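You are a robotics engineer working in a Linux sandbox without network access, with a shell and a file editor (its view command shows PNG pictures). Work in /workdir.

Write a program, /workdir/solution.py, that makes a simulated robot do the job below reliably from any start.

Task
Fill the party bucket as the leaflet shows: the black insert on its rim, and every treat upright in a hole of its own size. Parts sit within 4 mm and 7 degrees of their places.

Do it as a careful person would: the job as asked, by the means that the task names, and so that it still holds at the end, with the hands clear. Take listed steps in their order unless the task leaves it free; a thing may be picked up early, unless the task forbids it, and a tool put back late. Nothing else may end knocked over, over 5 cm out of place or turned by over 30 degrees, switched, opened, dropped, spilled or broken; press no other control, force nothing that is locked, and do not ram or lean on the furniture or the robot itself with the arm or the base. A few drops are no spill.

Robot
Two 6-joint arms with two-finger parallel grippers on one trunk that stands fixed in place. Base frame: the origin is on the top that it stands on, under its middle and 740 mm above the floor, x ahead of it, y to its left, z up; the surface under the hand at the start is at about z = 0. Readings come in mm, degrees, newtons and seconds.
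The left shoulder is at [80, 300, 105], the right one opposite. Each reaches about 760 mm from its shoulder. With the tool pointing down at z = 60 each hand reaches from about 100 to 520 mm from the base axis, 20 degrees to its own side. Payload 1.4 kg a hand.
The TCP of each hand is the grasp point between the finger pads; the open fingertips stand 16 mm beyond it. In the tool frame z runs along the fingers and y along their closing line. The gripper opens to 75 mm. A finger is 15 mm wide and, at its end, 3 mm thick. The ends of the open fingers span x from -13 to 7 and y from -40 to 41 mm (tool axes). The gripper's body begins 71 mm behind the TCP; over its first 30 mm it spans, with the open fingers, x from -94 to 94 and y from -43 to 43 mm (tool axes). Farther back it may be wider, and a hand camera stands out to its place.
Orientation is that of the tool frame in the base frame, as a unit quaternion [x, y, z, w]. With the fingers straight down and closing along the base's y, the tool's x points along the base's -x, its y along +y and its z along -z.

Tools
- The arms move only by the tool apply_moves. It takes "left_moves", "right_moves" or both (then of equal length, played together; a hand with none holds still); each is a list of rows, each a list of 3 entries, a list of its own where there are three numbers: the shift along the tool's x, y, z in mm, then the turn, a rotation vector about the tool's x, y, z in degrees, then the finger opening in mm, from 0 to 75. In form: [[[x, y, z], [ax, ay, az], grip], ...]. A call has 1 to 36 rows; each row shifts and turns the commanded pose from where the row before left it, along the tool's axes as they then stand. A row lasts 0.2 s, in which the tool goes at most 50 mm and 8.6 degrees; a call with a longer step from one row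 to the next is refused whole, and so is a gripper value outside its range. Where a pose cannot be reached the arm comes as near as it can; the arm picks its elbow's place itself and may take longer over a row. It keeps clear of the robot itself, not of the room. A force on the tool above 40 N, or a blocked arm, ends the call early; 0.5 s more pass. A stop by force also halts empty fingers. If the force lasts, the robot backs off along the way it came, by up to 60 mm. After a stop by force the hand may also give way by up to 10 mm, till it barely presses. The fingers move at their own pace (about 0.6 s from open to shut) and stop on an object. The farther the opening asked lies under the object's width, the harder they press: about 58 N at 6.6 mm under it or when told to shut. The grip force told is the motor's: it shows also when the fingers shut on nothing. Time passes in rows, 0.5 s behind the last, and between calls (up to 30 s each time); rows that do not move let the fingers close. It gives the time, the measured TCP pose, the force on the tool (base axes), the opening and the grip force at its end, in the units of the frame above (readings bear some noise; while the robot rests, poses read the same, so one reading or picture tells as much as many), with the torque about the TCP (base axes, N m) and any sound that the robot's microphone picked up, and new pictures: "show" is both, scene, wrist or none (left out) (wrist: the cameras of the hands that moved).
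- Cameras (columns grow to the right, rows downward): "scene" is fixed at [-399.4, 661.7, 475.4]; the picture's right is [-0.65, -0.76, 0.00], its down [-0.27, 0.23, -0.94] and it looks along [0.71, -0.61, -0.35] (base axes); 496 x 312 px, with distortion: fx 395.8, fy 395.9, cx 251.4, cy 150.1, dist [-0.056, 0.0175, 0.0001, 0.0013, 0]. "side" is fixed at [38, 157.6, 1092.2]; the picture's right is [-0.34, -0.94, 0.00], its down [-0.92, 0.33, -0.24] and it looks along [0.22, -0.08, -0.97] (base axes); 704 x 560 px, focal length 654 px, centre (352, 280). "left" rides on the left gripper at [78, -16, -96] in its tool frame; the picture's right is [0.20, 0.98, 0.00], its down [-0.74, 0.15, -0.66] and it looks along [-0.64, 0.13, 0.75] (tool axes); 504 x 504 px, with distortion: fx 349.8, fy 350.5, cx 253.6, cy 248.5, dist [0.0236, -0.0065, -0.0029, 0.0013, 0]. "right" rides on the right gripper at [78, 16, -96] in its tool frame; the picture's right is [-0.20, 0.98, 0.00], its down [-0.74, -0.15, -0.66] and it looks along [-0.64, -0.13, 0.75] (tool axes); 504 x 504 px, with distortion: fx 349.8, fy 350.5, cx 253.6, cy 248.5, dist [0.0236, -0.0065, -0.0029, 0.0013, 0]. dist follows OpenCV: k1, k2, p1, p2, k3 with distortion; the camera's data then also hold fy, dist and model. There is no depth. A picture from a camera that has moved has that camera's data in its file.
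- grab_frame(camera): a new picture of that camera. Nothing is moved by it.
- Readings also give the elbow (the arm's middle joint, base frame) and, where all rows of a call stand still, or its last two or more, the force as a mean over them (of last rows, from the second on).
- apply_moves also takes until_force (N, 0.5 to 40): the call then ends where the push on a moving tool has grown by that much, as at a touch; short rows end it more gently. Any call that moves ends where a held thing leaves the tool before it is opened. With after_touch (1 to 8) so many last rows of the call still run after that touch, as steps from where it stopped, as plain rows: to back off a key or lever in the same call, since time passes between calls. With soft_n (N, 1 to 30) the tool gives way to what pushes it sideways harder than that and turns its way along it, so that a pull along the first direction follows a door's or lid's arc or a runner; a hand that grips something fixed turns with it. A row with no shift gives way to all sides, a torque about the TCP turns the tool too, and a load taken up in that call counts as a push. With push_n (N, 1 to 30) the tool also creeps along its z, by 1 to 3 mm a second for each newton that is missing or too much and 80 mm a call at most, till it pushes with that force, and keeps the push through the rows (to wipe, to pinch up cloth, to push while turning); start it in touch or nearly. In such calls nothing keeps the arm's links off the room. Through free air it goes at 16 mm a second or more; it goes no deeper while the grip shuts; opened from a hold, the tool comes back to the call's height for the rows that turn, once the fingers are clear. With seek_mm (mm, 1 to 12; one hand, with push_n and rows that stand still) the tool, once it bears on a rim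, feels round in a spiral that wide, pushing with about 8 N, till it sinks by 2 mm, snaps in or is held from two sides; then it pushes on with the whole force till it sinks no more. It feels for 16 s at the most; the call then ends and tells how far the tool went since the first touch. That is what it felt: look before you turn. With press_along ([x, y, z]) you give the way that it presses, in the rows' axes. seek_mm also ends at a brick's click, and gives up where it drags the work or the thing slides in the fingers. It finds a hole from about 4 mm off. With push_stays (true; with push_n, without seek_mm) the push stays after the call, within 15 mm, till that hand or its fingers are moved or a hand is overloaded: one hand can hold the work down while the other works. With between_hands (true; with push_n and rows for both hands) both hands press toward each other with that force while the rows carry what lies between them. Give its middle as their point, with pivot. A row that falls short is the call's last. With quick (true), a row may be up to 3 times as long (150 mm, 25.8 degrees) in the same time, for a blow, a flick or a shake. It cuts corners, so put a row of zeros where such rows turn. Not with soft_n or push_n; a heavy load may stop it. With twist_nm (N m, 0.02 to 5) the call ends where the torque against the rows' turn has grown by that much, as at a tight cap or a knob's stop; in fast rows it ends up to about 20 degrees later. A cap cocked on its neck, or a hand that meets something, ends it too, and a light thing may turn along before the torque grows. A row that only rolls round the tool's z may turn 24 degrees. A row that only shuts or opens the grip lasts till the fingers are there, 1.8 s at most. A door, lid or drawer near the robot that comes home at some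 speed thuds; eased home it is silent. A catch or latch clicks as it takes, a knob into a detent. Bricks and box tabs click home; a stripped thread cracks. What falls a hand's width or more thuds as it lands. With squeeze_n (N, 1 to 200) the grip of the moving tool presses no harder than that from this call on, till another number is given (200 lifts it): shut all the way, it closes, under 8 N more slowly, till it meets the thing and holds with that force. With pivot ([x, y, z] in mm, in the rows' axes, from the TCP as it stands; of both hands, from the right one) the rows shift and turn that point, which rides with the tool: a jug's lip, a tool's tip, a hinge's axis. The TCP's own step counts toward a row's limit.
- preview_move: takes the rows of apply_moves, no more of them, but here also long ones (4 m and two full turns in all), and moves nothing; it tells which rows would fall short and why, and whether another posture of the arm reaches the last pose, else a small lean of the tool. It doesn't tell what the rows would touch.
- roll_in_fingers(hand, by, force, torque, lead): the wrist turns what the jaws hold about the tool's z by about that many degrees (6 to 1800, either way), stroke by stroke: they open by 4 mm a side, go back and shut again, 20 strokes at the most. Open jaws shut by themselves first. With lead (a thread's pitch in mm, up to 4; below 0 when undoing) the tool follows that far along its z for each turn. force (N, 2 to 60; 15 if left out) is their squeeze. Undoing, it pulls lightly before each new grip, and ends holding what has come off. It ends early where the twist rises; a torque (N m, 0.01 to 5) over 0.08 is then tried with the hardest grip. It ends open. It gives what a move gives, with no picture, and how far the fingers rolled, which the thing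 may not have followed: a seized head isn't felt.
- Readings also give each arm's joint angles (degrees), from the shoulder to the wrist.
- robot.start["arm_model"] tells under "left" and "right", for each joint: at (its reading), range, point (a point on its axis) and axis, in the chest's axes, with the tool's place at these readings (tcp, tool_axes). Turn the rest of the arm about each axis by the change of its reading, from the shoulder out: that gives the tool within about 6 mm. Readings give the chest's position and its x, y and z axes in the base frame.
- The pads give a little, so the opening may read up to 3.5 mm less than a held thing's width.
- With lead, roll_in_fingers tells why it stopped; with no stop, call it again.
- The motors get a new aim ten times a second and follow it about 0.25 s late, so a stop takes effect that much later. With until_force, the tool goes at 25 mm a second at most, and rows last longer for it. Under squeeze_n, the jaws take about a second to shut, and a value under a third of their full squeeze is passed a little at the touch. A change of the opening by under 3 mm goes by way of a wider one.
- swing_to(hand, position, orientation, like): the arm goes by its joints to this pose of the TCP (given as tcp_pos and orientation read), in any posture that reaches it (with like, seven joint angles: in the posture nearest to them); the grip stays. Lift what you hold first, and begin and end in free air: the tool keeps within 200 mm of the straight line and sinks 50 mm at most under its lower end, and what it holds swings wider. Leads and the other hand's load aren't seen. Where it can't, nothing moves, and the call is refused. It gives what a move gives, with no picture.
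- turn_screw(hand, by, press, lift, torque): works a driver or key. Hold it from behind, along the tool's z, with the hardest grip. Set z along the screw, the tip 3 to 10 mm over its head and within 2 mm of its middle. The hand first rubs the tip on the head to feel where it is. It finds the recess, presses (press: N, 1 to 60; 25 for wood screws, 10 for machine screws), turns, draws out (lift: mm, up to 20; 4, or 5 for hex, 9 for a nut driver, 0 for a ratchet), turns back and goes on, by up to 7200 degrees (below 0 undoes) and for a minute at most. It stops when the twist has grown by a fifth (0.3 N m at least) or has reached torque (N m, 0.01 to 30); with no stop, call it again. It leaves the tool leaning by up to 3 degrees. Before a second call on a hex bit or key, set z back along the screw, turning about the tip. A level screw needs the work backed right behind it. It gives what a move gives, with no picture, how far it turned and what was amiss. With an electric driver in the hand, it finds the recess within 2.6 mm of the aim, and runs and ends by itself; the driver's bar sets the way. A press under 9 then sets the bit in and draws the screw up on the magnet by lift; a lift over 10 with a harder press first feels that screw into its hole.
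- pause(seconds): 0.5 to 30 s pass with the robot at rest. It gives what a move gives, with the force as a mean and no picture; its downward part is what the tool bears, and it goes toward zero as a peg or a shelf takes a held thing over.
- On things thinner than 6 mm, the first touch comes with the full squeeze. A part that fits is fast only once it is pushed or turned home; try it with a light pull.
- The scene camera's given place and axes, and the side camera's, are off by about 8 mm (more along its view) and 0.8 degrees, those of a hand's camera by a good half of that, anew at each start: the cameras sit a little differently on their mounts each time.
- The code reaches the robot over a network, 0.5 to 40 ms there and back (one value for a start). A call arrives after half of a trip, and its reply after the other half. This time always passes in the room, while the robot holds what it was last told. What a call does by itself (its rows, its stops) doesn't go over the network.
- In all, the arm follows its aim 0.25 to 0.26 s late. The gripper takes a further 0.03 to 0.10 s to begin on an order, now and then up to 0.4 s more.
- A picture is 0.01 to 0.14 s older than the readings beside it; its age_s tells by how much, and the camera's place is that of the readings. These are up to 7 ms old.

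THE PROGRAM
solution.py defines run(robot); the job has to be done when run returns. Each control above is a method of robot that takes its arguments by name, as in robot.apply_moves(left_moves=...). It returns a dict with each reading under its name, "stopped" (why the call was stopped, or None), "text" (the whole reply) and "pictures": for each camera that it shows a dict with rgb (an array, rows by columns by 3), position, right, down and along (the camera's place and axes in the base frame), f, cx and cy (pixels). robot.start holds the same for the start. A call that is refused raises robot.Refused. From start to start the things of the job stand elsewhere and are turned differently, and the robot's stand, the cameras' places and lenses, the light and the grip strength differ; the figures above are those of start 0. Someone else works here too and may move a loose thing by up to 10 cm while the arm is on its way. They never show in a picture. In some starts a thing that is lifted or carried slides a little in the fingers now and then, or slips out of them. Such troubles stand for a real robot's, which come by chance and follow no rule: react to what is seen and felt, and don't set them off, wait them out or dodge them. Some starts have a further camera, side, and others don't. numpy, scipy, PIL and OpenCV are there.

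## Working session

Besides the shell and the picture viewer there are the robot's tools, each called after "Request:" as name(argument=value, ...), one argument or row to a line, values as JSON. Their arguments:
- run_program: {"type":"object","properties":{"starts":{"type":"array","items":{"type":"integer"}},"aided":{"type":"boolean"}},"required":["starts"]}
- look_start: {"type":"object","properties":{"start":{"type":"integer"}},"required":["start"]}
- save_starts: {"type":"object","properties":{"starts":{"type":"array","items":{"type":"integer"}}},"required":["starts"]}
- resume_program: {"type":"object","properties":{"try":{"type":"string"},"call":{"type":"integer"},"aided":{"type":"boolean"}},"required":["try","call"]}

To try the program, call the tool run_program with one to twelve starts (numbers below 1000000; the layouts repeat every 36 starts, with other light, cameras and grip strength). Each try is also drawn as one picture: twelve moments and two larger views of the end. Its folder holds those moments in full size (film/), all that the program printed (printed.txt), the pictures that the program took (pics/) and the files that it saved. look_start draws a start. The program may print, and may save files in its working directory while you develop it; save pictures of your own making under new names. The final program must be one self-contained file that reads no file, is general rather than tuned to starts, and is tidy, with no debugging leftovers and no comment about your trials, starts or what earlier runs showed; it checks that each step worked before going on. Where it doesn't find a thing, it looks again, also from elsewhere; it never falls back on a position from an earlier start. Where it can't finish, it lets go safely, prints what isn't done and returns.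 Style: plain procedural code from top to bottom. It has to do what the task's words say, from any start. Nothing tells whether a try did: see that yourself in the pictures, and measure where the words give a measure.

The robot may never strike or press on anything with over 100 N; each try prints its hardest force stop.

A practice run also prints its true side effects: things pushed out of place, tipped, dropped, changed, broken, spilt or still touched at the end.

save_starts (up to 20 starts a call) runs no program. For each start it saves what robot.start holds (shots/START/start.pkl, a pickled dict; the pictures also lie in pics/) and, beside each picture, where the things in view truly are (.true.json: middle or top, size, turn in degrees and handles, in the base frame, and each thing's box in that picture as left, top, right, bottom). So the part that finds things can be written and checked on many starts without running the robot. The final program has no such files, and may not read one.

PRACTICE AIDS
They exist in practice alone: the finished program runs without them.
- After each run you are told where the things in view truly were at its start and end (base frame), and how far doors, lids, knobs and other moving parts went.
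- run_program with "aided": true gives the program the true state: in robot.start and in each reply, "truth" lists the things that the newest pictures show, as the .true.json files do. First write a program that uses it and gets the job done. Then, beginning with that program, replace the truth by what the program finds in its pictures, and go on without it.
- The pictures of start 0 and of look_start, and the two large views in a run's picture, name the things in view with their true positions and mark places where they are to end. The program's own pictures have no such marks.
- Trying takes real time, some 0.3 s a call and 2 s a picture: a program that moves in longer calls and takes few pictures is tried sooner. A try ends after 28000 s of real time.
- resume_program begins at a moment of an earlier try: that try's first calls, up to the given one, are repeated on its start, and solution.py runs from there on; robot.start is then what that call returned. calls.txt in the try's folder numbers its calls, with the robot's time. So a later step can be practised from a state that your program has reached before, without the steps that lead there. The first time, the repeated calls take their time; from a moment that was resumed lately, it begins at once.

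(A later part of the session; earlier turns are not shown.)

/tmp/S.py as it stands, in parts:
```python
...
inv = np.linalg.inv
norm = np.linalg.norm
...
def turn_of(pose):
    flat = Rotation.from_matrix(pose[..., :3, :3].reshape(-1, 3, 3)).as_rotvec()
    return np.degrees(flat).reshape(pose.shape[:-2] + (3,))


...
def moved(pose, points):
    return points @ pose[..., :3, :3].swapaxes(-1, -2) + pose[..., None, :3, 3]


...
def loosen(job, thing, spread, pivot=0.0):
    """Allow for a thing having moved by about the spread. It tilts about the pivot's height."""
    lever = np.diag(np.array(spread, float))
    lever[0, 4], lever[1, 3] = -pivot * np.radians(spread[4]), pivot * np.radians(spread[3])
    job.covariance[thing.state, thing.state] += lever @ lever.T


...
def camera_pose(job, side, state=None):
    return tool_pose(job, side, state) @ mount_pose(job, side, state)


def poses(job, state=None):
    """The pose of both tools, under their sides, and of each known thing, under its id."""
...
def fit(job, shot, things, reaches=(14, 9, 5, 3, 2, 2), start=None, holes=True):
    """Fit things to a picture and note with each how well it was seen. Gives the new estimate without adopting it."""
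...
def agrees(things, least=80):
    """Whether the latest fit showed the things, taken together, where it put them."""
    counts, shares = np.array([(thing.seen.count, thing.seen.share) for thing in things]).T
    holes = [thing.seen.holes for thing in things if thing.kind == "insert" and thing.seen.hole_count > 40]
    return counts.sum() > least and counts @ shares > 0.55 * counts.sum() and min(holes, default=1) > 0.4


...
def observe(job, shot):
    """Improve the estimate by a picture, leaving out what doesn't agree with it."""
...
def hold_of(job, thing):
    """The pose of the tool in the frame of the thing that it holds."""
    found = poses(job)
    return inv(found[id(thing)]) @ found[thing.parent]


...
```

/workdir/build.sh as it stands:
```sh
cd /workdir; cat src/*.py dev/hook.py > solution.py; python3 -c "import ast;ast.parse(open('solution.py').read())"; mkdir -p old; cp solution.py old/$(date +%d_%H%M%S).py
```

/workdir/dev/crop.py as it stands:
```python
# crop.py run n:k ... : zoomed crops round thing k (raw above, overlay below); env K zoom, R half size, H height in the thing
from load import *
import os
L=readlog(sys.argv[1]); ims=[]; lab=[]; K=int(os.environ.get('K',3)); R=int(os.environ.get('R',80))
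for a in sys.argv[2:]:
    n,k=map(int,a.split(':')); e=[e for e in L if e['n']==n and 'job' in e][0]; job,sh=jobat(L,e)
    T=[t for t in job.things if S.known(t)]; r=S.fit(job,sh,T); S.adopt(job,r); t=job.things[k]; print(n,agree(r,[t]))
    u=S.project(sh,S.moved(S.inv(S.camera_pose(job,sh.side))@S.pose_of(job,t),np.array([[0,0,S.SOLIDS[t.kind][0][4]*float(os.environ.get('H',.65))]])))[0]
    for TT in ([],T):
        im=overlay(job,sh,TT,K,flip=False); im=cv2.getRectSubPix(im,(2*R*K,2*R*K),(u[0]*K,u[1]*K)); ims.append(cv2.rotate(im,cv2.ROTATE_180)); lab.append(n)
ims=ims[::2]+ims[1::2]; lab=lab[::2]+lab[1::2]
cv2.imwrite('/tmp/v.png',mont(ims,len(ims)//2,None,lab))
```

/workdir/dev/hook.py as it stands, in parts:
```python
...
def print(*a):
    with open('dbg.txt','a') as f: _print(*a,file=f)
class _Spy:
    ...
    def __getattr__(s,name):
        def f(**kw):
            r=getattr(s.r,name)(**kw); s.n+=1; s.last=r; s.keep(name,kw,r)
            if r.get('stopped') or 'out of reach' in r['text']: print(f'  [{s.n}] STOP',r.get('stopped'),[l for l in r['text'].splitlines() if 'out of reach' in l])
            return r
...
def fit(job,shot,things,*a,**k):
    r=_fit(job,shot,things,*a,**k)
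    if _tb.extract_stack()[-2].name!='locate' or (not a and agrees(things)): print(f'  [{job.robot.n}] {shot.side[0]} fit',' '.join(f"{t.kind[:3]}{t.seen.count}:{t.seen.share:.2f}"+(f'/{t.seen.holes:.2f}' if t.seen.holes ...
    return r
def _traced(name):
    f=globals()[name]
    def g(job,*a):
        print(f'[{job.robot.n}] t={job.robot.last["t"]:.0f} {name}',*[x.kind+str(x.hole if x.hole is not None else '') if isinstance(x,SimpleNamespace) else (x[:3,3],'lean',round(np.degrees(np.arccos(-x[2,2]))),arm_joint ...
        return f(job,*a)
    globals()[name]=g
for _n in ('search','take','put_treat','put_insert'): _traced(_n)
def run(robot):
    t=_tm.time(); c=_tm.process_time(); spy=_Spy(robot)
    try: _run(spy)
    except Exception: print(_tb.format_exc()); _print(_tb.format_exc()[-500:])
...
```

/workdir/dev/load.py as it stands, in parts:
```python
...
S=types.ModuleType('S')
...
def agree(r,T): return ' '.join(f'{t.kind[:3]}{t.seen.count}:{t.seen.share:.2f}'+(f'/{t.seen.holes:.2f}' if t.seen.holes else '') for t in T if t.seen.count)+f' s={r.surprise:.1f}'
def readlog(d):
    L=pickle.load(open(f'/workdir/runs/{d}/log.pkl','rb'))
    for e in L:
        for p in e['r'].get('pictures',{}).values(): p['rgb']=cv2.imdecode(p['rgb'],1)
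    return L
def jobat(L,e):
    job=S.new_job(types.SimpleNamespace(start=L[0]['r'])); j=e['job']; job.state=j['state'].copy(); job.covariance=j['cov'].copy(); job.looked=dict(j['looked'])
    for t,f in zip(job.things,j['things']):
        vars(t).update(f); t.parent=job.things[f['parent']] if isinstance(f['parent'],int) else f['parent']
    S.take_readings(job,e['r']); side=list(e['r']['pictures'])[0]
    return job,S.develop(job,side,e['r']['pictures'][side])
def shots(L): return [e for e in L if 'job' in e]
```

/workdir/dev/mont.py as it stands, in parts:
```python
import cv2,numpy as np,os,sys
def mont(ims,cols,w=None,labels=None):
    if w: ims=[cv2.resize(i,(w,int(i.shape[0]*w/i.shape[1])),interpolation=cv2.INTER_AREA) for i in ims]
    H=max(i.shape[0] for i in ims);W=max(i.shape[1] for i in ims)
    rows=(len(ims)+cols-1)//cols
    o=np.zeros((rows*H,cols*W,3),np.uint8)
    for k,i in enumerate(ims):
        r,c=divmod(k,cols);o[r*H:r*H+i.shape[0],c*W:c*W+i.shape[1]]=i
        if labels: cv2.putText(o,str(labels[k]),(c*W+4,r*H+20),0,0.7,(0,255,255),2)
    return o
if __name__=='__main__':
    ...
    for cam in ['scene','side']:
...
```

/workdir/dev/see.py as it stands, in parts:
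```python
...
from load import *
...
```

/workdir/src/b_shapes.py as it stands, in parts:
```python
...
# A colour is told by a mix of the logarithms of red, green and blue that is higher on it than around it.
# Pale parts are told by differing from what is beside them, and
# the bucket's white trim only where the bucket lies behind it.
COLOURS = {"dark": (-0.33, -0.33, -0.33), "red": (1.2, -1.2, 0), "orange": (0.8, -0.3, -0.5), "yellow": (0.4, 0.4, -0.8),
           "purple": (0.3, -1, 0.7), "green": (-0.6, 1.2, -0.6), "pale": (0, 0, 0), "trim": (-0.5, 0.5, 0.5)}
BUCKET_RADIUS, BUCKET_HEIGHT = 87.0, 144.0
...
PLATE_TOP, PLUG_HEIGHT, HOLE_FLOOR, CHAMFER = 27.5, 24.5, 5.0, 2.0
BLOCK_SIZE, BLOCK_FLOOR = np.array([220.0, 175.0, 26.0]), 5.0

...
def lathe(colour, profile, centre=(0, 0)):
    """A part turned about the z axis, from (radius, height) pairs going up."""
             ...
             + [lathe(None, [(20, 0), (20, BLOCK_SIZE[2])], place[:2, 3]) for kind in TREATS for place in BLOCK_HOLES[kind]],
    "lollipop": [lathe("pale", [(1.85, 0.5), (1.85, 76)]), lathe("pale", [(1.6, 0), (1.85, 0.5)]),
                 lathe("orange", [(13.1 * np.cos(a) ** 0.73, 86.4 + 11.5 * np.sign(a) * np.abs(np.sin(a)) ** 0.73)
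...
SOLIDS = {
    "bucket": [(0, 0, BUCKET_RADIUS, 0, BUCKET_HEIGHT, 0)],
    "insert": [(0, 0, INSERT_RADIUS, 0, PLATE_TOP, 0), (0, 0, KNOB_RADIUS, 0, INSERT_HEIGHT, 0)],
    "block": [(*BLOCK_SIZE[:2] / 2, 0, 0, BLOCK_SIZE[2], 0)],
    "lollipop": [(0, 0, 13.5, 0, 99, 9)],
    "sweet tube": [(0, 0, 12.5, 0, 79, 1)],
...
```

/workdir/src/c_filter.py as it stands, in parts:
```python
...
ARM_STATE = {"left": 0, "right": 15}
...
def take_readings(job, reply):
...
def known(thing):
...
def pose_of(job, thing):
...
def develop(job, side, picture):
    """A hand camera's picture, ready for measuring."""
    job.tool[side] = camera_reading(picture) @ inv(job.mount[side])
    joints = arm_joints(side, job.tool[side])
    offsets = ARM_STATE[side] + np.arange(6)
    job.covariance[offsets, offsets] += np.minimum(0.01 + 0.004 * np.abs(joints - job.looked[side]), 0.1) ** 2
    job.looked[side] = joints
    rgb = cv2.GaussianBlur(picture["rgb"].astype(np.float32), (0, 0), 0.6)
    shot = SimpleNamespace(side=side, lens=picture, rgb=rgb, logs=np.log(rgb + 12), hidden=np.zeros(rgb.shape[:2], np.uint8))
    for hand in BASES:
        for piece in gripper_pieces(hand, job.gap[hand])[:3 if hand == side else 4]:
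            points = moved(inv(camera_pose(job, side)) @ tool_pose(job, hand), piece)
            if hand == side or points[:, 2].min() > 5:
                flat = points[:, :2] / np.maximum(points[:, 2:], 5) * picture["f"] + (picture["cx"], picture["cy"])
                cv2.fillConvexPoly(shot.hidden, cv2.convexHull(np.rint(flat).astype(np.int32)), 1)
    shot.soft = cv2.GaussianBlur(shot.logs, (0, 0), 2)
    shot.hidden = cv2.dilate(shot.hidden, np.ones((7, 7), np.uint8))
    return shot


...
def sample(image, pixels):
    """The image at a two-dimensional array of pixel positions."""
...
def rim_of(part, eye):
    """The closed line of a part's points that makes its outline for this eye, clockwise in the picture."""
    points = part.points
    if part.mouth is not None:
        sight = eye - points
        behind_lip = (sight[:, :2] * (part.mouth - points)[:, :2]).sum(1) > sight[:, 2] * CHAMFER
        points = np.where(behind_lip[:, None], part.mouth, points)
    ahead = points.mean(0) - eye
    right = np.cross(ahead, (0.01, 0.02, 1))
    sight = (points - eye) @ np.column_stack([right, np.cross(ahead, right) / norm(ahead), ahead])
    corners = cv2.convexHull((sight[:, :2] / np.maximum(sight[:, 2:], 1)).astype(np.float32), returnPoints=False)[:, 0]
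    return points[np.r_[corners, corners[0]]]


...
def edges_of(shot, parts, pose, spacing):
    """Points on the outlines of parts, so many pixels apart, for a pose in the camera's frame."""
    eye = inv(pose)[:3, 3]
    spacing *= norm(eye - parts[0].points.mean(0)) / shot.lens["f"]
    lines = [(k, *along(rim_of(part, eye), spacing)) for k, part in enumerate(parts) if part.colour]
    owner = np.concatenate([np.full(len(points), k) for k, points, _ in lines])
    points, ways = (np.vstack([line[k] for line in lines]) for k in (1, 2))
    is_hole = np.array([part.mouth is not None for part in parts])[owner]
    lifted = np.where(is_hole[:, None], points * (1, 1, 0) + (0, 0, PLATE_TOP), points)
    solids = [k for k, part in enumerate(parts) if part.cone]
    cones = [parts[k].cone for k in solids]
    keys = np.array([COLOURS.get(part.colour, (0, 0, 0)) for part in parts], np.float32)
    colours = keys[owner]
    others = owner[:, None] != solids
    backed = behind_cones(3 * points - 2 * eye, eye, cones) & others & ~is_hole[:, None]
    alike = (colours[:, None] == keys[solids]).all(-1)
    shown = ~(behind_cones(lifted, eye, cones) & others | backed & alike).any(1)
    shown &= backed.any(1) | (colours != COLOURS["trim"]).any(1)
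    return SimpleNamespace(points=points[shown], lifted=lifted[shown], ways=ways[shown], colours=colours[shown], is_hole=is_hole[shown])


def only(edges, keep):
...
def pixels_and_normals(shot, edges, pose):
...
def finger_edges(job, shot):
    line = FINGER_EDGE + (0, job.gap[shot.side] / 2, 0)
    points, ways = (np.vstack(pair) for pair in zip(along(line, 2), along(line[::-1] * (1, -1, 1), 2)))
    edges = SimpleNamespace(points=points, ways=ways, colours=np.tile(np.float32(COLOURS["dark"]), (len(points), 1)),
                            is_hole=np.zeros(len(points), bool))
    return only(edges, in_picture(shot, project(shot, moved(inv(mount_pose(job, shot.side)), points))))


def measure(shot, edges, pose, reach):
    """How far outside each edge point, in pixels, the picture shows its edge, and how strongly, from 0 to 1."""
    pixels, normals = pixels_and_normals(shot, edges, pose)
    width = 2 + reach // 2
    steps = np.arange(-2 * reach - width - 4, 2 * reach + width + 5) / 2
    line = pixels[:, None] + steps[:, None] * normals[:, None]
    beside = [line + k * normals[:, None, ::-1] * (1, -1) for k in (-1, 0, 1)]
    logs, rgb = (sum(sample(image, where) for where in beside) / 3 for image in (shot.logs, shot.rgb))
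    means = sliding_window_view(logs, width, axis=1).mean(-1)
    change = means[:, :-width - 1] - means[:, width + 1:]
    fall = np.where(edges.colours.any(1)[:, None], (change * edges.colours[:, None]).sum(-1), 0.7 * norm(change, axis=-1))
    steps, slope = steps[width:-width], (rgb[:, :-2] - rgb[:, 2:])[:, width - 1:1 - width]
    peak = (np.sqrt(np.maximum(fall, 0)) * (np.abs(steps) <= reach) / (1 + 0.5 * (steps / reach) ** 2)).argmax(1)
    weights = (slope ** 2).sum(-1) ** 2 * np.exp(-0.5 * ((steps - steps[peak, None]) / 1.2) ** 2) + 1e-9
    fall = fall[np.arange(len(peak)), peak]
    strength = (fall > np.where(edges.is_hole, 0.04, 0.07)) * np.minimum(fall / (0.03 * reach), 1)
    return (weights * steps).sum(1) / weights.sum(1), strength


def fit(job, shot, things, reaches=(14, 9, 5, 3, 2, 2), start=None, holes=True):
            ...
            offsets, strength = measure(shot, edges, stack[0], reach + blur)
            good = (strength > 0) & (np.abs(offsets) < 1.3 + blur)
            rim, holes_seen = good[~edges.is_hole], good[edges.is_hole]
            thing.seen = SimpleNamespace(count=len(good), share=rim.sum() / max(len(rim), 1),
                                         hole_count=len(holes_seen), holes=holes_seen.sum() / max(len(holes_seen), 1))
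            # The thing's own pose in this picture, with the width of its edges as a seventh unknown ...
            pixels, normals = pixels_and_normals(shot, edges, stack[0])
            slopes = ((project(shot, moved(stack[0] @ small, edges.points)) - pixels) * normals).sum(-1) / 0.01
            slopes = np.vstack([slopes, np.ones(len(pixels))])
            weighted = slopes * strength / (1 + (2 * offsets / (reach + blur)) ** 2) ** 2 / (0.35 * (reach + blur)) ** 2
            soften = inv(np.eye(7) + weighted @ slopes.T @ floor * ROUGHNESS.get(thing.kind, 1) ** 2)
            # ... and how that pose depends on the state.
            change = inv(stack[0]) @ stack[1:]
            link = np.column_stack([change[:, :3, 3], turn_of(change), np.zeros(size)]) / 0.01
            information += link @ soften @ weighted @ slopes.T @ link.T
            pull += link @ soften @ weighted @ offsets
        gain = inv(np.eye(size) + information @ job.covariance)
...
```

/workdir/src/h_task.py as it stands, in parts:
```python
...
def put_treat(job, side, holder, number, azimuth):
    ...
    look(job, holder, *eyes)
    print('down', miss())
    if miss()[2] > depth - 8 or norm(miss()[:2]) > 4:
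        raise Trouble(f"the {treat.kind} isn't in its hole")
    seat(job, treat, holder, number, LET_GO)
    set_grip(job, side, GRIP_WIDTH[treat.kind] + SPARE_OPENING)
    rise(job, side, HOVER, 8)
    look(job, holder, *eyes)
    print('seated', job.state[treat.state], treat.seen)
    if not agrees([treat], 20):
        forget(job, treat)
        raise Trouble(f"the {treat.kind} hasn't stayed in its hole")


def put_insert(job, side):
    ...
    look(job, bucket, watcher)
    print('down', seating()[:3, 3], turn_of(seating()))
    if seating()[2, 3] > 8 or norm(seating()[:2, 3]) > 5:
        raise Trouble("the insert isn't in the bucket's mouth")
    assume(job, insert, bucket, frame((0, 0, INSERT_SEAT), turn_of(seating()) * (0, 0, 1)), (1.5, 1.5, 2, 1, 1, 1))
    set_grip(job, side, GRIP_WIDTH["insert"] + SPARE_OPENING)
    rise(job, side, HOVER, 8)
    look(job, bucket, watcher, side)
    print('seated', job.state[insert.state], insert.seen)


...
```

View /tmp/v.png

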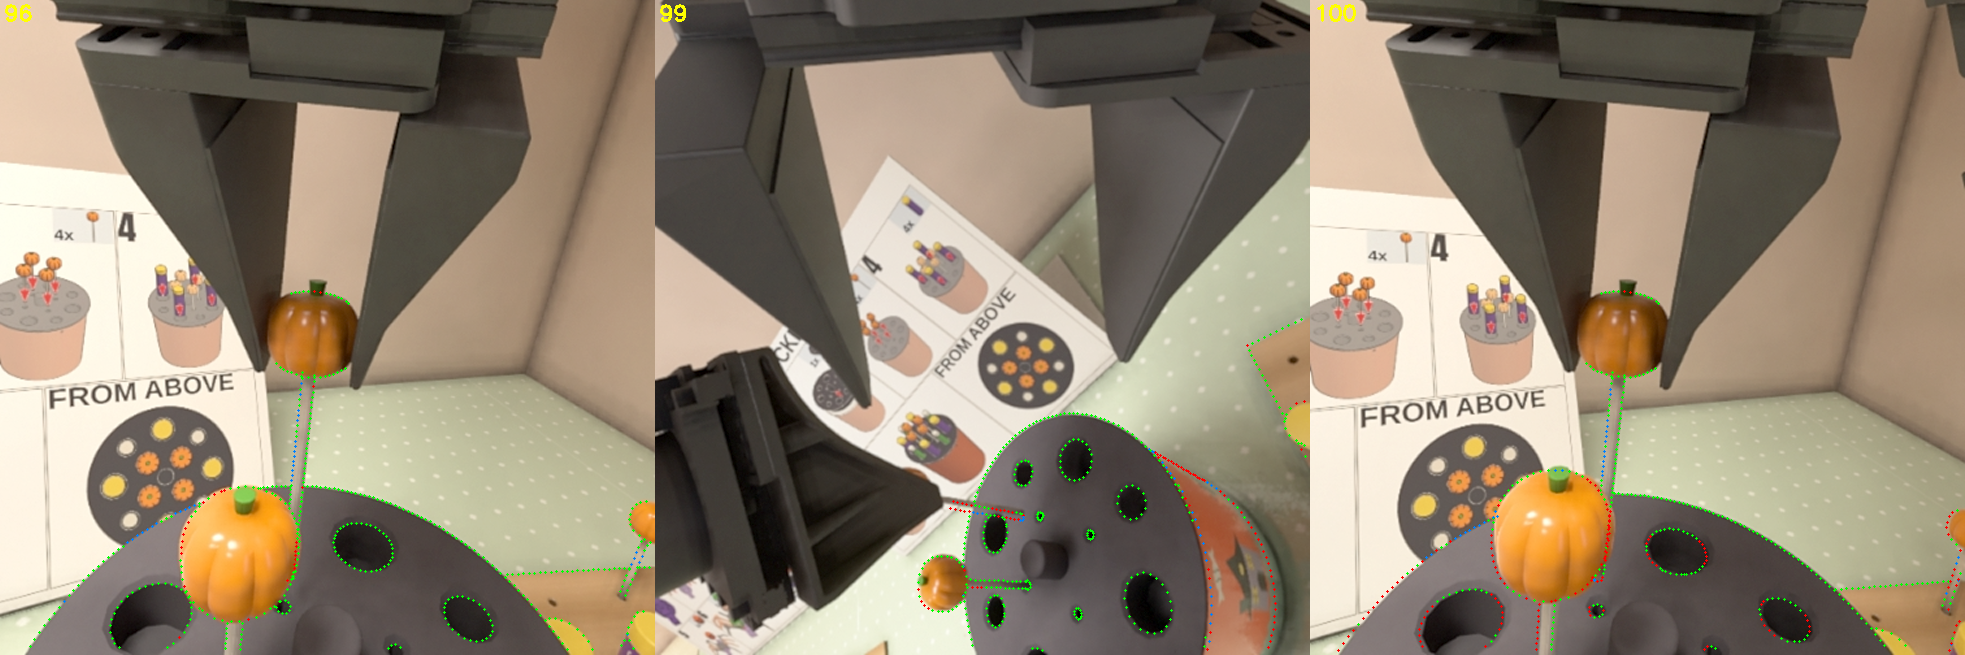

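```bash
cd /workdir/dev; export OMP_NUM_THREADS=1 OPENBLAS_NUM_THREADS=1; cat > innov.py <<'EOF'
from load import *
for run in sys.argv[1:]:
    L=readlog(run)
    for e in shots(L):
        job,sh=jobat(L,e); t=job.insert
        if t.parent is not job.bucket: continue
        dq=np.abs(job.looked[sh.side]-e['job']['looked'][sh.side])
        def rel(st): return S.inv(S.camera_pose(job,sh.side,st))@S.poses(job,st)[id(t)]
        n=len(job.state); A=rel(job.state); B=rel(job.state+.01*np.eye(n)); D=S.inv(A)@B; J=np.c_[D[:,:3,3],S.turn_of(D)]/.01; sd=np.sqrt(np.diag(J.T@job.covariance@J))
        S.loosen(job,job.bucket,(3,3,3,1,1,1)); r=S.fit(job,sh,[t])
        if t.seen.count<200: continue
        D=S.inv(A)@rel(r.state); d=np.r_[D[:3,3],S.turn_of(D)]
        print(run[:3],e['n'],sh.side[0],'dq',dq.round(),'d',d.round(2),'sd',sd.round(2))
EOF
python3 innov.py 016_start0 015_start0 | head -44
```

```text
016 40 r dq [0. 0. 0. 0. 0. 0.] d [-0.6   1.54  0.74  0.29  0.41  0.01] sd [1.74 1.89 2.1  1.02 1.01 2.79]
016 41 l dq [48. 22. 32.  8.  1.  1.] d [ 0.72  0.01  1.27 -0.5  -0.25 -0.06] sd [1.88 2.   2.2  1.01 1.03 2.78]
016 58 l dq [20. 51. 16. 34.  3.  3.] d [-1.32  1.58 -3.49 -0.1   0.58  0.26] sd [1.07 0.74 1.03 0.1  0.2  0.17]
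016 61 r dq [ 7.  4. 19. 19.  5.  6.] d [ 1.63  0.1  -1.26  0.13 -0.09 -0.07] sd [0.62 1.38 0.88 0.16 0.11 0.13]
016 62 l dq [ 3.  4. 11. 16.  2.  2.] d [ 0.65 -0.2   0.22 -0.06 -0.09 -0.01] sd [0.57 0.25 0.46 0.08 0.12 0.1 ]
016 64 r dq [0. 0. 0. 0. 0. 0.] d [-0.01 -0.84 -1.74  0.09  0.07 -0.01] sd [0.21 0.24 0.28 0.09 0.09 0.1 ]
016 65 l dq [1. 1. 3. 3. 1. 0.] d [ 0.22 -1.    0.08 -0.02 -0.06 -0.16] sd [0.21 0.15 0.21 0.07 0.08 0.09]
016 73 r dq [0. 0. 0. 0. 0. 0.] d [-0.25 -0.75 -1.81  0.13  0.1   0.16] sd [1.51 1.51 0.24 0.08 0.08 1.  ]
016 74 l dq [0. 2. 6. 5. 0. 0.] d [-0.48  0.41  0.29 -0.04 -0.05  0.19] sd [1.52 1.51 0.28 0.06 0.08 1.  ]
016 77 r dq [0. 0. 0. 0. 0. 0.] d [ 0.12 -1.01 -1.75  0.13  0.13 -0.02] sd [0.19 0.2  0.22 0.08 0.08 0.09]
016 78 l dq [ 0.  3. 11.  8.  0.  0.] d [-0.05 -0.31 -0.29  0.    0.06 -0.07] sd [0.36 0.15 0.38 0.06 0.09 0.08]
016 96 l dq [18. 26.  6. 20. 13. 20.] d [-0.22 -0.02 -1.38  0.03  0.2   0.09] sd [0.69 0.69 0.6  0.12 0.17 0.18]
016 99 r dq [ 7. 13. 12.  3.  3. 31.] d [-0.18  0.04 -0.73  0.24  0.13  0.08] sd [0.57 0.46 0.67 0.13 0.12 0.15]
016 100 l dq [1. 4. 6. 5. 2. 0.] d [ 0.41 -0.82  0.01  0.06 -0.07 -0.12] sd [0.28 0.17 0.28 0.08 0.09 0.11]
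016 107 r dq [0. 0. 0. 0. 0. 0.] d [ 0.19  0.01 -1.13  0.1   0.13  0.11] sd [0.2  0.24 0.26 0.09 0.09 0.11]
016 108 l dq [ 0. 14. 17. 17.  1.  0.] d [-0.77 -0.17 -0.35  0.07 -0.03  0.06] sd [0.6  0.19 0.5  0.08 0.14 0.1 ]
016 127 l dq [17. 29. 21.  5.  8. 20.] d [ 0.27  0.91 -0.79  0.01  0.07  0.13] sd [0.62 0.62 0.74 0.11 0.17 0.19]
016 130 r dq [ 3.  6. 12.  3.  5. 34.] d [-1.09 -2.01 -2.36  0.13  0.18  0.05] sd [0.47 0.43 0.57 0.12 0.12 0.14]
016 131 l dq [0. 0. 0. 1. 0. 0.] d [-0.17 -0.25 -0.26 -0.01 -0.03 -0.09] sd [0.17 0.14 0.16 0.08 0.08 0.1 ]
016 133 r dq [0. 0. 0. 0. 0. 0.] d [-0.28 -1.04 -1.48  0.19  0.15  0.03] sd [0.2  0.19 0.23 0.08 0.08 0.1 ]
016 134 l dq [ 2.  7. 13. 11.  3.  0.] d [ 0.38  0.    0.11 -0.01 -0.05  0.14] sd [0.44 0.2  0.4  0.08 0.11 0.09]
015 46 r dq [0. 0. 0. 0. 0. 0.] d [-0.67  0.61  0.95  0.28  0.34 -0.05] sd [1.73 1.88 2.05 1.01 1.01 3.06]
015 47 l dq [48. 22. 31.  7.  2.  3.] d [ 0.83 -0.37  0.11 -0.65 -0.41 -0.07] sd [0.55 0.63 0.8  0.17 0.22 0.2 ]
015 63 l dq [16. 52. 16. 34.  3.  5.] d [-0.91  2.92 -3.85 -0.17  0.57  0.31] sd [0.98 0.6  0.96 0.1  0.19 0.14]
015 65 l dq [ 5.  5. 11. 16.  2.  4.] d [ 0.57 -0.66 -0.1  -0.05 -0.09 -0.08] sd [0.54 0.28 0.46 0.08 0.12 0.1 ]
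015 69 l dq [0. 0. 2. 2. 0. 0.] d [ 0.24 -0.99  0.24 -0.05 -0.07 -0.16] sd [0.2  0.14 0.19 0.07 0.07 0.08]
015 74 l dq [0. 2. 6. 5. 1. 0.] d [-0.47 -0.52  0.03 -0.04 -0.04 -0.09] sd [1.52 1.51 0.28 0.06 0.08 1.  ]
015 77 l dq [ 0.  2. 11.  8.  0.  0.] d [ 0.    1.   -0.08 -0.05  0.04  0.06] sd [0.36 0.16 0.38 0.05 0.09 0.1 ]
015 91 l dq [14. 38. 10. 27.  9. 11.] d [-0.55  0.66 -2.14 -0.08  0.29  0.1 ] sd [0.8  0.56 0.68 0.09 0.17 0.15]
015 97 l dq [0. 0. 4. 2. 0. 0.] d [-0.02  0.26  0.33  0.11 -0.07  0.14] sd [0.21 0.14 0.2  0.06 0.07 0.08]
015 102 l dq [0. 2. 7. 5. 0. 0.] d [ 0.31 -1.16  0.06 -0.   -0.04 -0.15] sd [1.52 1.51 0.25 0.06 0.08 1.  ]
015 121 r dq [43. 29. 63. 32.  3.  4.] d [ 0.75  2.42  4.94  0.33  0.17 -0.01] sd [1.17 1.45 1.35 0.2  0.11 0.2 ]
015 123 r dq [ 2.  5.  7. 16.  1.  2.] d [ 1.02  0.57  0.57  0.    0.02 -0.16] sd [0.28 0.52 0.49 0.12 0.08 0.11]
015 125 r dq [0. 0. 2. 2. 0. 0.] d [-0.18 -0.09  0.32 -0.06 -0.02 -0.11] sd [0.15 0.22 0.2  0.08 0.06 0.1 ]
015 146 r dq [0. 1. 5. 7. 1. 0.] d [-2.86  2.1  -0.02 -0.2   0.15 -1.62] sd [1.51 1.53 0.32 0.08 0.05 1.01]
015 151 r dq [ 2. 19. 60. 70.  3.  9.] d [ 2.81  0.05 -0.68 -0.14 -0.27 -0.87] sd [0.42 1.06 1.1  0.17 0.08 0.21]
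015 153 r dq [ 2. 10.  2.  8.  0.  1.] d [-0.72  0.48  0.56 -0.   -0.1  -0.28] sd [0.22 0.33 0.49 0.09 0.06 0.11]
015 156 r dq [0. 4. 8. 6. 0. 0.] d [-0.35  0.03  0.51 -0.01 -0.11 -0.12] sd [0.15 0.3  0.37 0.09 0.06 0.09]
015 164 r dq [ 2.  8.  3. 11.  1.  2.] d [-1.7  -1.04 -0.69 -0.13 -0.16  0.14] sd [0.24 0.42 0.45 0.09 0.05 0.08]
015 166 r dq [1. 9. 2. 8. 1. 1.] d [ 1.13  0.59  0.41  0.03 -0.22 -0.25] sd [0.2  0.33 0.45 0.08 0.05 0.08]
015 171 r dq [0. 2. 6. 4. 0. 0.] d [-1.12  0.17  0.12  0.   -0.15  0.04] sd [0.14 0.25 0.28 0.07 0.05 0.07]
```

```bash
cd /workdir; export OMP_NUM_THREADS=1 OPENBLAS_NUM_THREADS=1; cat > dev/ed.py <<'EOF'
def sub(p,*pairs):
    p='/workdir/'+p; s=open(p).read()
    for a,b in zip(pairs[::2],pairs[1::2]):
        assert a in s,(p,a); s=s.replace(a,b)
    open(p,'w').write(s)
def cut(p,a,b,new):
    p='/workdir/'+p; s=open(p).read(); i=s.index(a); j=s.index(b,i) if b else len(s)
    open(p,'w').write(s[:i]+new+s[j:])
EOF
cd dev; python3 - <<'EOF'
from ed import *
sub('src/b_shapes.py','''# Pale parts are told by differing from what is beside them, and
# the bucket's white trim only where the bucket lies behind it.
''','''# Pale parts are told by differing from what is beside them, a stick by differing from both its sides,
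# and the bucket's white trim only where the bucket lies behind it.
''','"pale": (0, 0, 0), "trim": (-0.5, 0.5, 0.5)}','"trim": (-0.5, 0.5, 0.5),\n           "pale": (0, 0, 0), "stick": (0, 0, 0)}',
'''[lathe("pale", [(1.85, 0.5), (1.85, 76)]), lathe("pale", [(1.6, 0), (1.85, 0.5)]),''','''[lathe("stick", [(STICK_RADIUS, 0.5), (STICK_RADIUS, 76)]), lathe("pale", [(1.6, 0), (STICK_RADIUS, 0.5)]),''',
'''BLOCK_SIZE, BLOCK_FLOOR =''','''STICK_RADIUS = 1.85
BLOCK_SIZE, BLOCK_FLOOR =''')
sub('src/c_filter.py','''    offsets = ARM_STATE[side] + np.arange(6)
    job.covariance[offsets, offsets] += np.minimum(0.01 + 0.004 * np.abs(joints - job.looked[side]), 0.1) ** 2
''','''    errors, turned = ARM_STATE[side] + np.arange(9), np.abs(joints - job.looked[side])
    play_and_sag = np.minimum(0.01 + turned, 0.1) + np.minimum(0.006 * turned, 0.25)
    job.covariance[errors, errors] += np.r_[play_and_sag, np.full(3, 4 * play_and_sag.mean())] ** 2
''','''    points = part.points
    if part.mouth is not None:''','''    points = part.points
    if part.colour == "stick":
        return points[[0, -1]] * (0, 0, 1)
    if part.mouth is not None:''','''    return SimpleNamespace(points=points[shown], lifted=lifted[shown], ways=ways[shown], colours=colours[shown], is_hole=is_hole[shown])
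''','''    is_stick = np.array([part.colour == "stick" for part in parts])[owner]
    return only(SimpleNamespace(points=points, lifted=lifted, ways=ways, colours=colours, is_hole=is_hole, is_stick=is_stick), shown)
''','''                            is_hole=np.zeros(len(points), bool))''','''                            is_hole=np.zeros(len(points), bool), is_stick=np.zeros(len(points), bool))''',
'''def measure(shot, edges, pose, reach):
    """How far outside each edge point, in pixels, the picture shows its edge, and how strongly, from 0 to 1."""
    pixels, normals = pixels_and_normals(shot, edges, pose)
''','''def measure_stick(shot, pixels, normals, reach, radius):
    """Like measure, for points on the axis of a stick with this radius in pixels."""
    steps = np.arange(-2 * reach, 2 * reach + 1) / 2

    def strip(shifts):
        lines = [pixels[:, None] + (steps + shift)[:, None] * normals[:, None] + k * normals[:, None, ::-1] * (1, -1)
                 for shift in shifts for k in (-1.5, 0, 1.5)]
        return sum(sample(shot.logs, line) for line in lines) / len(lines)

    middle, flank = strip(radius * np.array([-0.6, 0, 0.6])), radius + np.array([0.8, 1.8])
    ridge = np.sqrt(np.maximum(((middle - strip(flank)) * (middle - strip(-flank))).sum(-1), 0))
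    peak = (np.sqrt(ridge) / (1 + 0.5 * (steps / reach) ** 2)).argmax(1)
    weights = ridge ** 4 * np.exp(-0.5 * ((steps - steps[peak, None]) / 1.5) ** 2) + 1e-12
    height = ridge[np.arange(len(peak)), peak]
    return (weights * steps).sum(1) / weights.sum(1), (height > 0.06) * np.minimum(height / (0.02 * reach), 1)


def measure(shot, edges, pose, reach):
    """How far outside each edge point, in pixels, the picture shows its edge, and how strongly, from 0 to 1."""
    pixels, normals = pixels_and_normals(shot, edges, pose)
''','''    return (weights * steps).sum(1) / weights.sum(1), strength
''','''    offsets, stick = (weights * steps).sum(1) / weights.sum(1), edges.is_stick
    if stick.any():
        radius = STICK_RADIUS * shot.lens["f"] / norm(moved(pose, edges.points[stick]), axis=1).mean()
        offsets[stick], strength[stick] = measure_stick(shot, pixels[stick], normals[stick], reach + 1, radius)
    return offsets, strength
''','np.vstack([slopes, np.ones(len(pixels))])','np.vstack([slopes, ~edges.is_stick])')
EOF
cat > replay.py <<'EOF'
# replay.py run from to : rerun observe over the pictures of a stretch without changes of structure; compare held things with the truth
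from load import *
L=readlog(sys.argv[1]); a,b=map(int,sys.argv[2:4]); E=[e for e in shots(L) if a<=e['n']<=b]; job,_=jobat(L,E[0]); job.covariance=E[0]['job']['cov'].copy(); job.looked=dict(E[0]['job']['looked']); ims=[]
for e in E:
    S.take_readings(job,e['r']); side=list(e['r']['pictures'])[0]; sh=S.develop(job,side,e['r']['pictures'][side]); S.observe(job,sh)
    h=[t for t in job.things if isinstance(t.parent,str)]; s=''
    for t in h:
        P=S.pose_of(job,t); c=P[:3]@(0,0,S.SOLIDS[t.kind][0][4]/2,1); I=S.pose_of(job,job.insert)[:3]@(0,0,24.5,1)
        tr=min(e['r']['truth'],key=lambda x:S.norm(x['centre']-c)); ti=[x for x in e['r']['truth'] if 'insert' in x['name']]
        s+=f" err {c-I-(np.array(tr['centre'])-ti[0]['centre']) if ti else ''} tilt {np.degrees(np.arccos(P[2,2])):.1f}/{tr['tilt']} st {job.state[t.state]}"
    print(e['n'],side[0],agree(types.SimpleNamespace(surprise=0),[t for t in [job.bucket,job.insert]+h if S.known(t)]),s)
EOF
python3 replay.py 016_start0 58 65;python3 replay.py 016_start0 96 100; python3 replay.py 015_start0 121 125; python3 replay.py 015_start0 91 97
```

```text
58 l ins275:0.84/1.00 lol79:0.86 s=0.0  err [-0.13 -0.04  1.7 ] tilt 1.1/1 st [-1.51 -0.61 -0.6  -0.41  1.09 -0.  ]
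61 r buc91:0.86 ins302:1.00/1.00 lol20:0.90 s=0.0  err [-0.47 -0.29  1.36] tilt 0.6/0 st [-1.5  -0.61 -0.6  -0.41  1.09 -0.  ]
62 l ins301:0.83/1.00 lol79:0.94 s=0.0  err [-0.5   0.06  1.63] tilt 0.4/0 st [-1.48 -0.33 -0.63 -0.22  1.    0.01]
64 r buc90:0.86 ins297:1.00/1.00 lol19:0.95 s=0.0  err [-1.23 -0.53  0.25] tilt 0.4/0 st [-1.47 -0.33 -0.63 -0.22  1.    0.01]
65 l ins350:0.78/0.98 lol79:0.90 s=0.0  err [-0.18 -0.02  0.84] tilt 0.5/0 st [-1.19 -0.13 -0.67 -0.1   0.88  0.02]
96 l ins212:0.86/0.99 lol71:0.72 s=0.0  err [-2.06  1.04  1.9 ] tilt 3.6/3 st [-3.15 -3.61 -0.18 -2.25  2.34  0.06]
99 r buc80:0.81 ins229:0.99/0.99 lol24:0.92 s=0.0  err [-0.55 -0.61  1.57] tilt 0.5/0 st [-1.06 -3.21 -0.55 -2.1   2.44  0.07]
100 l ins202:0.83/1.00 lol74:0.72 s=0.0  err [ 0.96 -0.4   1.5 ] tilt 1.3/0 st [-0.13 -3.82 -0.86 -2.48  1.74  0.07]
121 r ins258:0.76/0.97 lol81:0.96 s=0.0  err [1.31 0.08 1.6 ] tilt 0.4/1 st [ 0.86 -0.39 -0.23 -0.25 -0.54 -0.  ]
123 r ins280:0.72/0.99 lol81:0.80 s=0.0  err [ 0.32 -0.51  1.38] tilt 2.9/3 st [ 0.6  -0.67 -0.25 -0.45 -0.26  0.02]
125 r ins317:0.69/0.97 lol81:0.79 s=0.0  err [1.03 0.45 1.36] tilt 3.2/3 st [ 0.98 -1.   -0.27 -0.69 -0.45  0.04]
91 l ins267:0.90/0.98 lol77:0.84 s=0.0  err [0.23 0.17 1.52] tilt 2.1/2 st [-0.27 -2.58 -0.22 -1.77 -0.37 -0.02]
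95 l ins188:0.92/0.96 lol77:0.78 s=0.0  err [0.37 0.17 1.22] tilt 0.4/0 st [-0.37 -2.21 -0.07 -1.53 -0.61 -0.  ]
97 l ins228:0.97/0.99 lol77:0.56 s=0.0  err [-0.1  -0.    0.71] tilt 0.4/1 st [-0.52 -2.46  0.04 -1.67 -0.68  0.02]
```

```bash
cd /workdir; python3 - <<'EOF'
p='dev/hook.py'; s=open(p).read()
s=s.replace("if _tb.extract_stack()[-2].name!='locate' or (not a and agrees(things)):","if _tb.extract_stack()[-2].name not in('locate','refit_held') or (not a and agrees(things)):")
s=s.replace("for _n in ('search','take','put_treat','put_insert'): _traced(_n)","""for _n in ('search','take','put_treat','put_insert'): _traced(_n)
_refit=refit_held
def refit_held(job,shots,thing):
    a=hold_of(job,thing); _refit(job,shots,thing); d=a@inv(hold_of(job,thing)); print('  REFIT',thing.kind,d[:3,3],turn_of(d),thing.seen.count,round(thing.seen.share,2))""")
s=s.replace("[l for l in r['text'].splitlines() if 'out of reach' in l])","[l[-75:] for l in r['text'].splitlines() if 'out of reach' in l])")
open(p,'w').write(s)
p='src/h_task.py'; s=open(p).read()
s=s.replace("print('seated', job.state[treat.state], treat.seen)","print('seated', job.state[treat.state], treat.seen.count, treat.seen.share)").replace("print('seated', job.state[insert.state], insert.seen)","print('seated', job.state[insert.state])")
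open(p,'w').write(s)
EOF
sh build.sh
```

```text
(no output)
```

Request:
run_program(
  starts=[0],
  aided=true,
)

```text
start 0: the program ran to its end; ended at 477 s after 309 calls; force stops 0; side effects: party sweets is still touched; picture: runs/017_start0/film.png
truly, at the start (base frame, mm): party bucket middle [310.0, 128.0, 72.0], turned 179.0 degrees; treat insert middle [261.0, 354.0, 25.0], turned -80.0 degrees; sweet tube middle [325.0, -22.0, 45.0], turned 46.0 degrees; sweet tube middle [313.0, -79.0, 45.0], turned 83.0 degrees; sweet tube middle [302.0, -136.0, 45.0], turned 120.0 degrees; sweet tube middle [290.0, -192.0, 45.0], turned 157.0 degrees; bubble tube middle [262.0, -9.0, 43.0], turned -102.0 degrees; bubble tube middle [251.0, -66.0, 43.0], turned -65.0 degrees; bubble tube middle [239.0, -123.0, 43.0], turned -28.0 degrees; bubble tube middle [227.0, -180.0, 43.0], turned 9.0 degrees; pumpkin lollipop middle [387.0, -36.0, 54.0], turned -166.0 degrees; pumpkin lollipop middle [377.0, -93.0, 54.0], turned -129.0 degrees; pumpkin lollipop middle [366.0, -149.0, 54.0], turned -92.0 degrees; pumpkin lollipop middle [355.0, -205.0, 54.0], turned -55.0 degrees; ball of twine middle [271.0, -342.0, 36.0], turned -78.0 degrees; leaflet middle [581.0, 288.0, 133.0], turned -86.0 degrees
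truly, at the end (base frame, mm): party bucket middle [310.0, 128.0, 72.0], turned 179.0 degrees; treat insert middle [309.0, 127.0, 144.0], turned -131.0 degrees; sweet tube middle [325.0, -22.0, 45.0], turned 46.0 degrees; sweet tube middle [264.0, 167.0, 163.0], turned 106.0 degrees; sweet tube middle [299.0, 300.0, 340.0], turned 177.0 degrees; sweet tube middle [270.0, 82.0, 163.0], turned 168.0 degrees; bubble tube middle [262.0, -9.0, 43.0], turned -102.0 degrees; bubble tube middle [251.0, -66.0, 43.0], turned -65.0 degrees; bubble tube middle [239.0, -123.0, 43.0], turned -28.0 degrees; bubble tube middle [227.0, -180.0, 43.0], turned 9.0 degrees; pumpkin lollipop middle [336.0, 128.0, 173.0], turned -173.0 degrees; pumpkin lollipop middle [309.0, 156.0, 173.0], turned -106.0 degrees; pumpkin lollipop middle [282.0, 125.0, 173.0], turned -69.0 degrees; pumpkin lollipop middle [312.0, 100.0, 173.0], turned -17.0 degrees; ball of twine middle [271.0, -342.0, 36.0], turned -78.0 degrees; treat block middle [307.0, -107.0, 13.0], turned -102.0 degrees
```

```bash
cd /workdir; grep -v " fit " runs/017_start0/dbg.txt | cut -c1-150 | awk '{ if ($0 ~ /^(above|in |down|seated)/) printf " | %s", $0; else printf "\n%s", $0 }' | head -60
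```

```text
[2] t=3 search
[11] t=32 take left insert (array([264.93, 351.64,  46.77]), 'lean', 25, array([ 14., -26., 143.,  38.,   1.,   3.]))
[24] t=49 put_insert left | above [ 0.51  0.36 31.31] [  0.53   0.48 -37.28] | above [-0.15  0.52 28.15] [ -0.28  -0.07 -37.42] | in [ 1.44  1.12 17.67] [  0.12   0.23 -37.19] | down [0.18 0.36 1.08] [ -0.04   0.09 -37.53] | seated [-0.19  1.59 -0.27 -0.17  0.12  0.03]
[43] t=74 take left lollipop1 (array([375.1 , -90.14,  93.52]), 'lean', 35, array([-51.,  29.,  79.,  37.,   1.,   2.]))
[55] t=94 put_treat left insert 1 240.0 | above [-0.07  0.59 26.05] | in [-0.54 -0.58 17.42] | down [ 0.85 -0.18  4.19] | seated [ 0.62 -1.25 -0.16 -1.38 -0.87  0.  ] 78 0.9487179487179487
[74] t=121 take left lollipop0 (array([386.55, -34.73,  93.74]), 'lean', 30, array([-48.,  27.,  81.,  44.,  10.,  18.]))
[87] t=142 put_treat left insert 0 330.0
  REFIT lollipop [-0.13 -0.35  0.11] [-0.17 -0.07  0.18] 78 0.55 | above [-0.41 -0.45 24.84] | in [-0.44 -1.14 20.3 ]
the lollipop didn't enter its hole
[104] t=170 put_treat left insert 0 322.5 | above [ 0.02  0.37 26.55] | in [-0.34 -0.52 16.75] | down [-0.85  1.98  3.46] | seated [-0.32 -0.86 -0.2  -0.45 -1.88  0.  ] 71 0.7464788732394366
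[127] t=203 take right lollipop3 (array([ 350.02, -207.8 ,   93.17]), 'lean', 40, array([ 17., -18., 133.,  25.,   0.,   0.]))
[140] t=224 put_treat right insert 3 142.5 | above [ 0.26  0.54 26.35] | in [ 0.12  0.48 15.85] | down [ 0.32 -0.34  3.95] | seated [-0.64 -0.13 -0.37 -1.82 -0.91  0.  ] 74 0.8378378378378378
[163] t=252 take left lollipop2 (array([ 362.89, -146.31,   93.1 ]), 'lean', 40, array([-56.,  34.,  74.,  32.,  -1.,  -1.]))
[180] t=277 put_treat left insert 2 142.5 | above [ 0.25 -0.02 25.17] | in [ 0.51  0.73 17.18] | down [-0.25 -0.67  4.39] | seated [-0.89 -0.44 -0.39 -0.81 -1.63  0.  ] 77 0.8831168831168831
[200] t=305 take left sweet tube1 (array([313.38, -76.93,  80.81]), 'lean', 25, array([-56.,  27.,  81.,  46.,  -1.,  -1.]))
[216] t=328 put_treat left insert 2 187.5 | above [-0.13 -0.38 26.01] | in [-0.34  0.45 15.88] | down [1.42 0.32 4.54] | seated [ 0.26  0.13 -0.19  0.28  0.16  0.  ] 90 0.9111111111111111
[239] t=361 take right sweet tube3 (array([ 289.72, -197.02,   80.45]), 'lean', 35, array([ 15., -22., 135.,  39.,  22.,  35.]))
[255] t=386 put_treat right insert 3 195.0
  REFIT sweet tube [ 6.11 -3.98 -0.41] [-1.96 -3.74  0.16] 110 0.54
  REFIT sweet tube [-7.51  1.94  1.79] [ 1.1   2.6  -3.03] 119 0.62 | above [ 0.01  0.16 26.86] | in [ 0.17 -1.41 15.52]
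  REFIT sweet tube [-0.37  0.55 -0.31] [ 0.17  0.74 -0.6 ] 73 0.6 | down [ 0.31 -0.25  4.7 ] | seated [-0.02  0.31 -0.25 -0.13 -0.32  0.  ] 94 0.7978723404255319
[274] t=417 take left sweet tube2 (array([ 301.87, -134.22,   80.78]), 'lean', 30, array([-61.,  33.,  74.,  43.,   2.,   4.]))
[287] t=438 put_treat left insert 1 315.0 | above [-0.14 -0.04 25.58] | in [ 0.72  0.39 15.4 ]
  REFIT sweet tube [22.55  5.94 -1.45] [  4.86 -18.14   0.34] 30 0.93 | down [ 20.57 -12.08   4.46]
the sweet tube isn't in its hole
no way to bring each sweet tube into the insert
no way to bring each sweet tube into the insert
calls 309 t 477.1 real 486 cpu 94
```

```bash
cd /workdir/dev; export OMP_NUM_THREADS=1 OPENBLAS_NUM_THREADS=1; sed -n '/^.216. t/,$p' ../runs/017_start0/dbg.txt | grep -A0 "fit.*swe" | cut -c1-100 | head -40; python3 - <<'EOF'
from load import *
L=readlog('017_start0'); print([(e['n'],list(e['r']['pictures'])[0][0]) for e in shots(L) if e['n']>215])
EOF
```

```text
  [220] l fit buc104:0.96 ins239:0.72/0.96 blo61:0.98 swe105:0.57 s=2.6
  [224] r fit buc57:1.00 ins158:1.00/0.89 swe46:0.96 s=2.2
  [224] l fit buc26:0.92 ins314:0.83/0.95 blo31:1.00 swe105:0.70 s=1.7
  [227] r fit buc53:1.00 ins154:1.00/0.86 swe46:0.89 s=1.4
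  [227] l fit buc36:0.92 ins314:0.81/0.96 blo32:1.00 swe105:0.73 s=1.1
--
  [235] r fit buc40:1.00 ins155:0.99/0.85 swe23:0.70 s=1.4
  [235] l fit buc90:0.97 ins314:0.87/0.92 lol9:0.22 blo41:0.98 swe67:0.87 s=1.8
--
  [257] r fit buc74:0.91 ins204:0.78/0.96 swe112:0.41 s=2.0
--
  [261] l fit buc144:0.98 ins237:0.68/0.90 blo39:1.00 swe44:0.18 s=2.0
--
  [261] r fit buc16:1.00 ins319:0.80/0.97 swe113:0.52 s=3.3
--
  [265] l fit buc143:0.98 ins230:0.73/0.90 blo40:1.00 swe50:0.98 s=1.1
  [265] r fit buc25:1.00 ins341:0.75/0.95 swe114:0.60 s=1.1
--
  [270] l fit buc147:0.99 ins231:0.74/0.90 blo39:1.00 swe26:0.92 s=1.8
  [270] r fit buc88:0.98 ins330:0.73/0.94 lol20:0.45 swe72:0.50 s=1.9
--
  [291] l fit ins105:0.85/0.78 swe75:0.64 s=2.8
  [295] r fit buc39:1.00 ins212:0.99/0.79 swe26:0.62 s=2.6
  [295] l fit ins118:0.81/0.71 lol37:0.49 swe78:0.86 s=1.6
  [298] r fit buc39:1.00 ins216:0.99/0.75 swe28:0.57 s=1.5
  [298] l fit ins124:0.83/0.79 lol49:0.43 swe76:0.88 s=1.6
--
  [304] r fit buc39:1.00 ins217:0.98/0.73 swe10:0.30 s=1.1
--
  [304] l fit ins115:0.64/0.77 lol88:0.36 lol25:0.44 swe45:0.49 s=1.7
[(220, 'l'), (223, 'r'), (224, 'l'), (226, 'r'), (227, 'l'), (234, 'r'), (235, 'l'), (238, 'r'), (239, 'l'), (244, 'r'), (246, 'r'), (257, 'r'), (260, 'l'), (261, 'r'), (264, 'l'), (265, 'r'), (269, 'l'), (270, 'r'), (273, 'l'), (274, 'r'), (278, 'l'), (280, 'l'), (291, 'l'), (294, 'r'), (295, 'l'), (297, 'r'), (298, 'l'), (303, 'r'), (304, 'l')]
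```

```bash
cd /workdir/dev; export OMP_NUM_THREADS=1 OPENBLAS_NUM_THREADS=1; K=2 R=122 H=.5 python3 crop.py 017_start0 220:8 257:10 265:10 304:9; cp /tmp/v.png /tmp/v1.png;  K=1.3 python3 see.py 017_start0 264 297 298
```

```text
220 swe105:0.57 s=2.5
257 swe112:0.41 s=2.0
265 swe114:0.58 s=1.1
304 swe45:0.53 s=1.5
264 buc144:0.99 ins229:0.73/0.90 blo40:1.00 lol32:0.94 lol12:0.67 lol53:0.83 lol33:0.85 swe20:0.95 swe56:0.86 swe31:0.97 swe49:1.00 bub34:0.94 bub22:1.00 s=2.4
297 buc39:1.00 ins213:0.99/0.72 lol43:0.84 lol38:0.95 lol42:0.93 lol52:0.94 swe21:0.81 swe27:0.41 swe64:0.83 s=7.4
298 ins125:0.83/0.79 lol71:0.85 lol96:0.88 lol49:0.39 lol33:0.48 swe18:1.00 swe73:0.92 s=1.4
```

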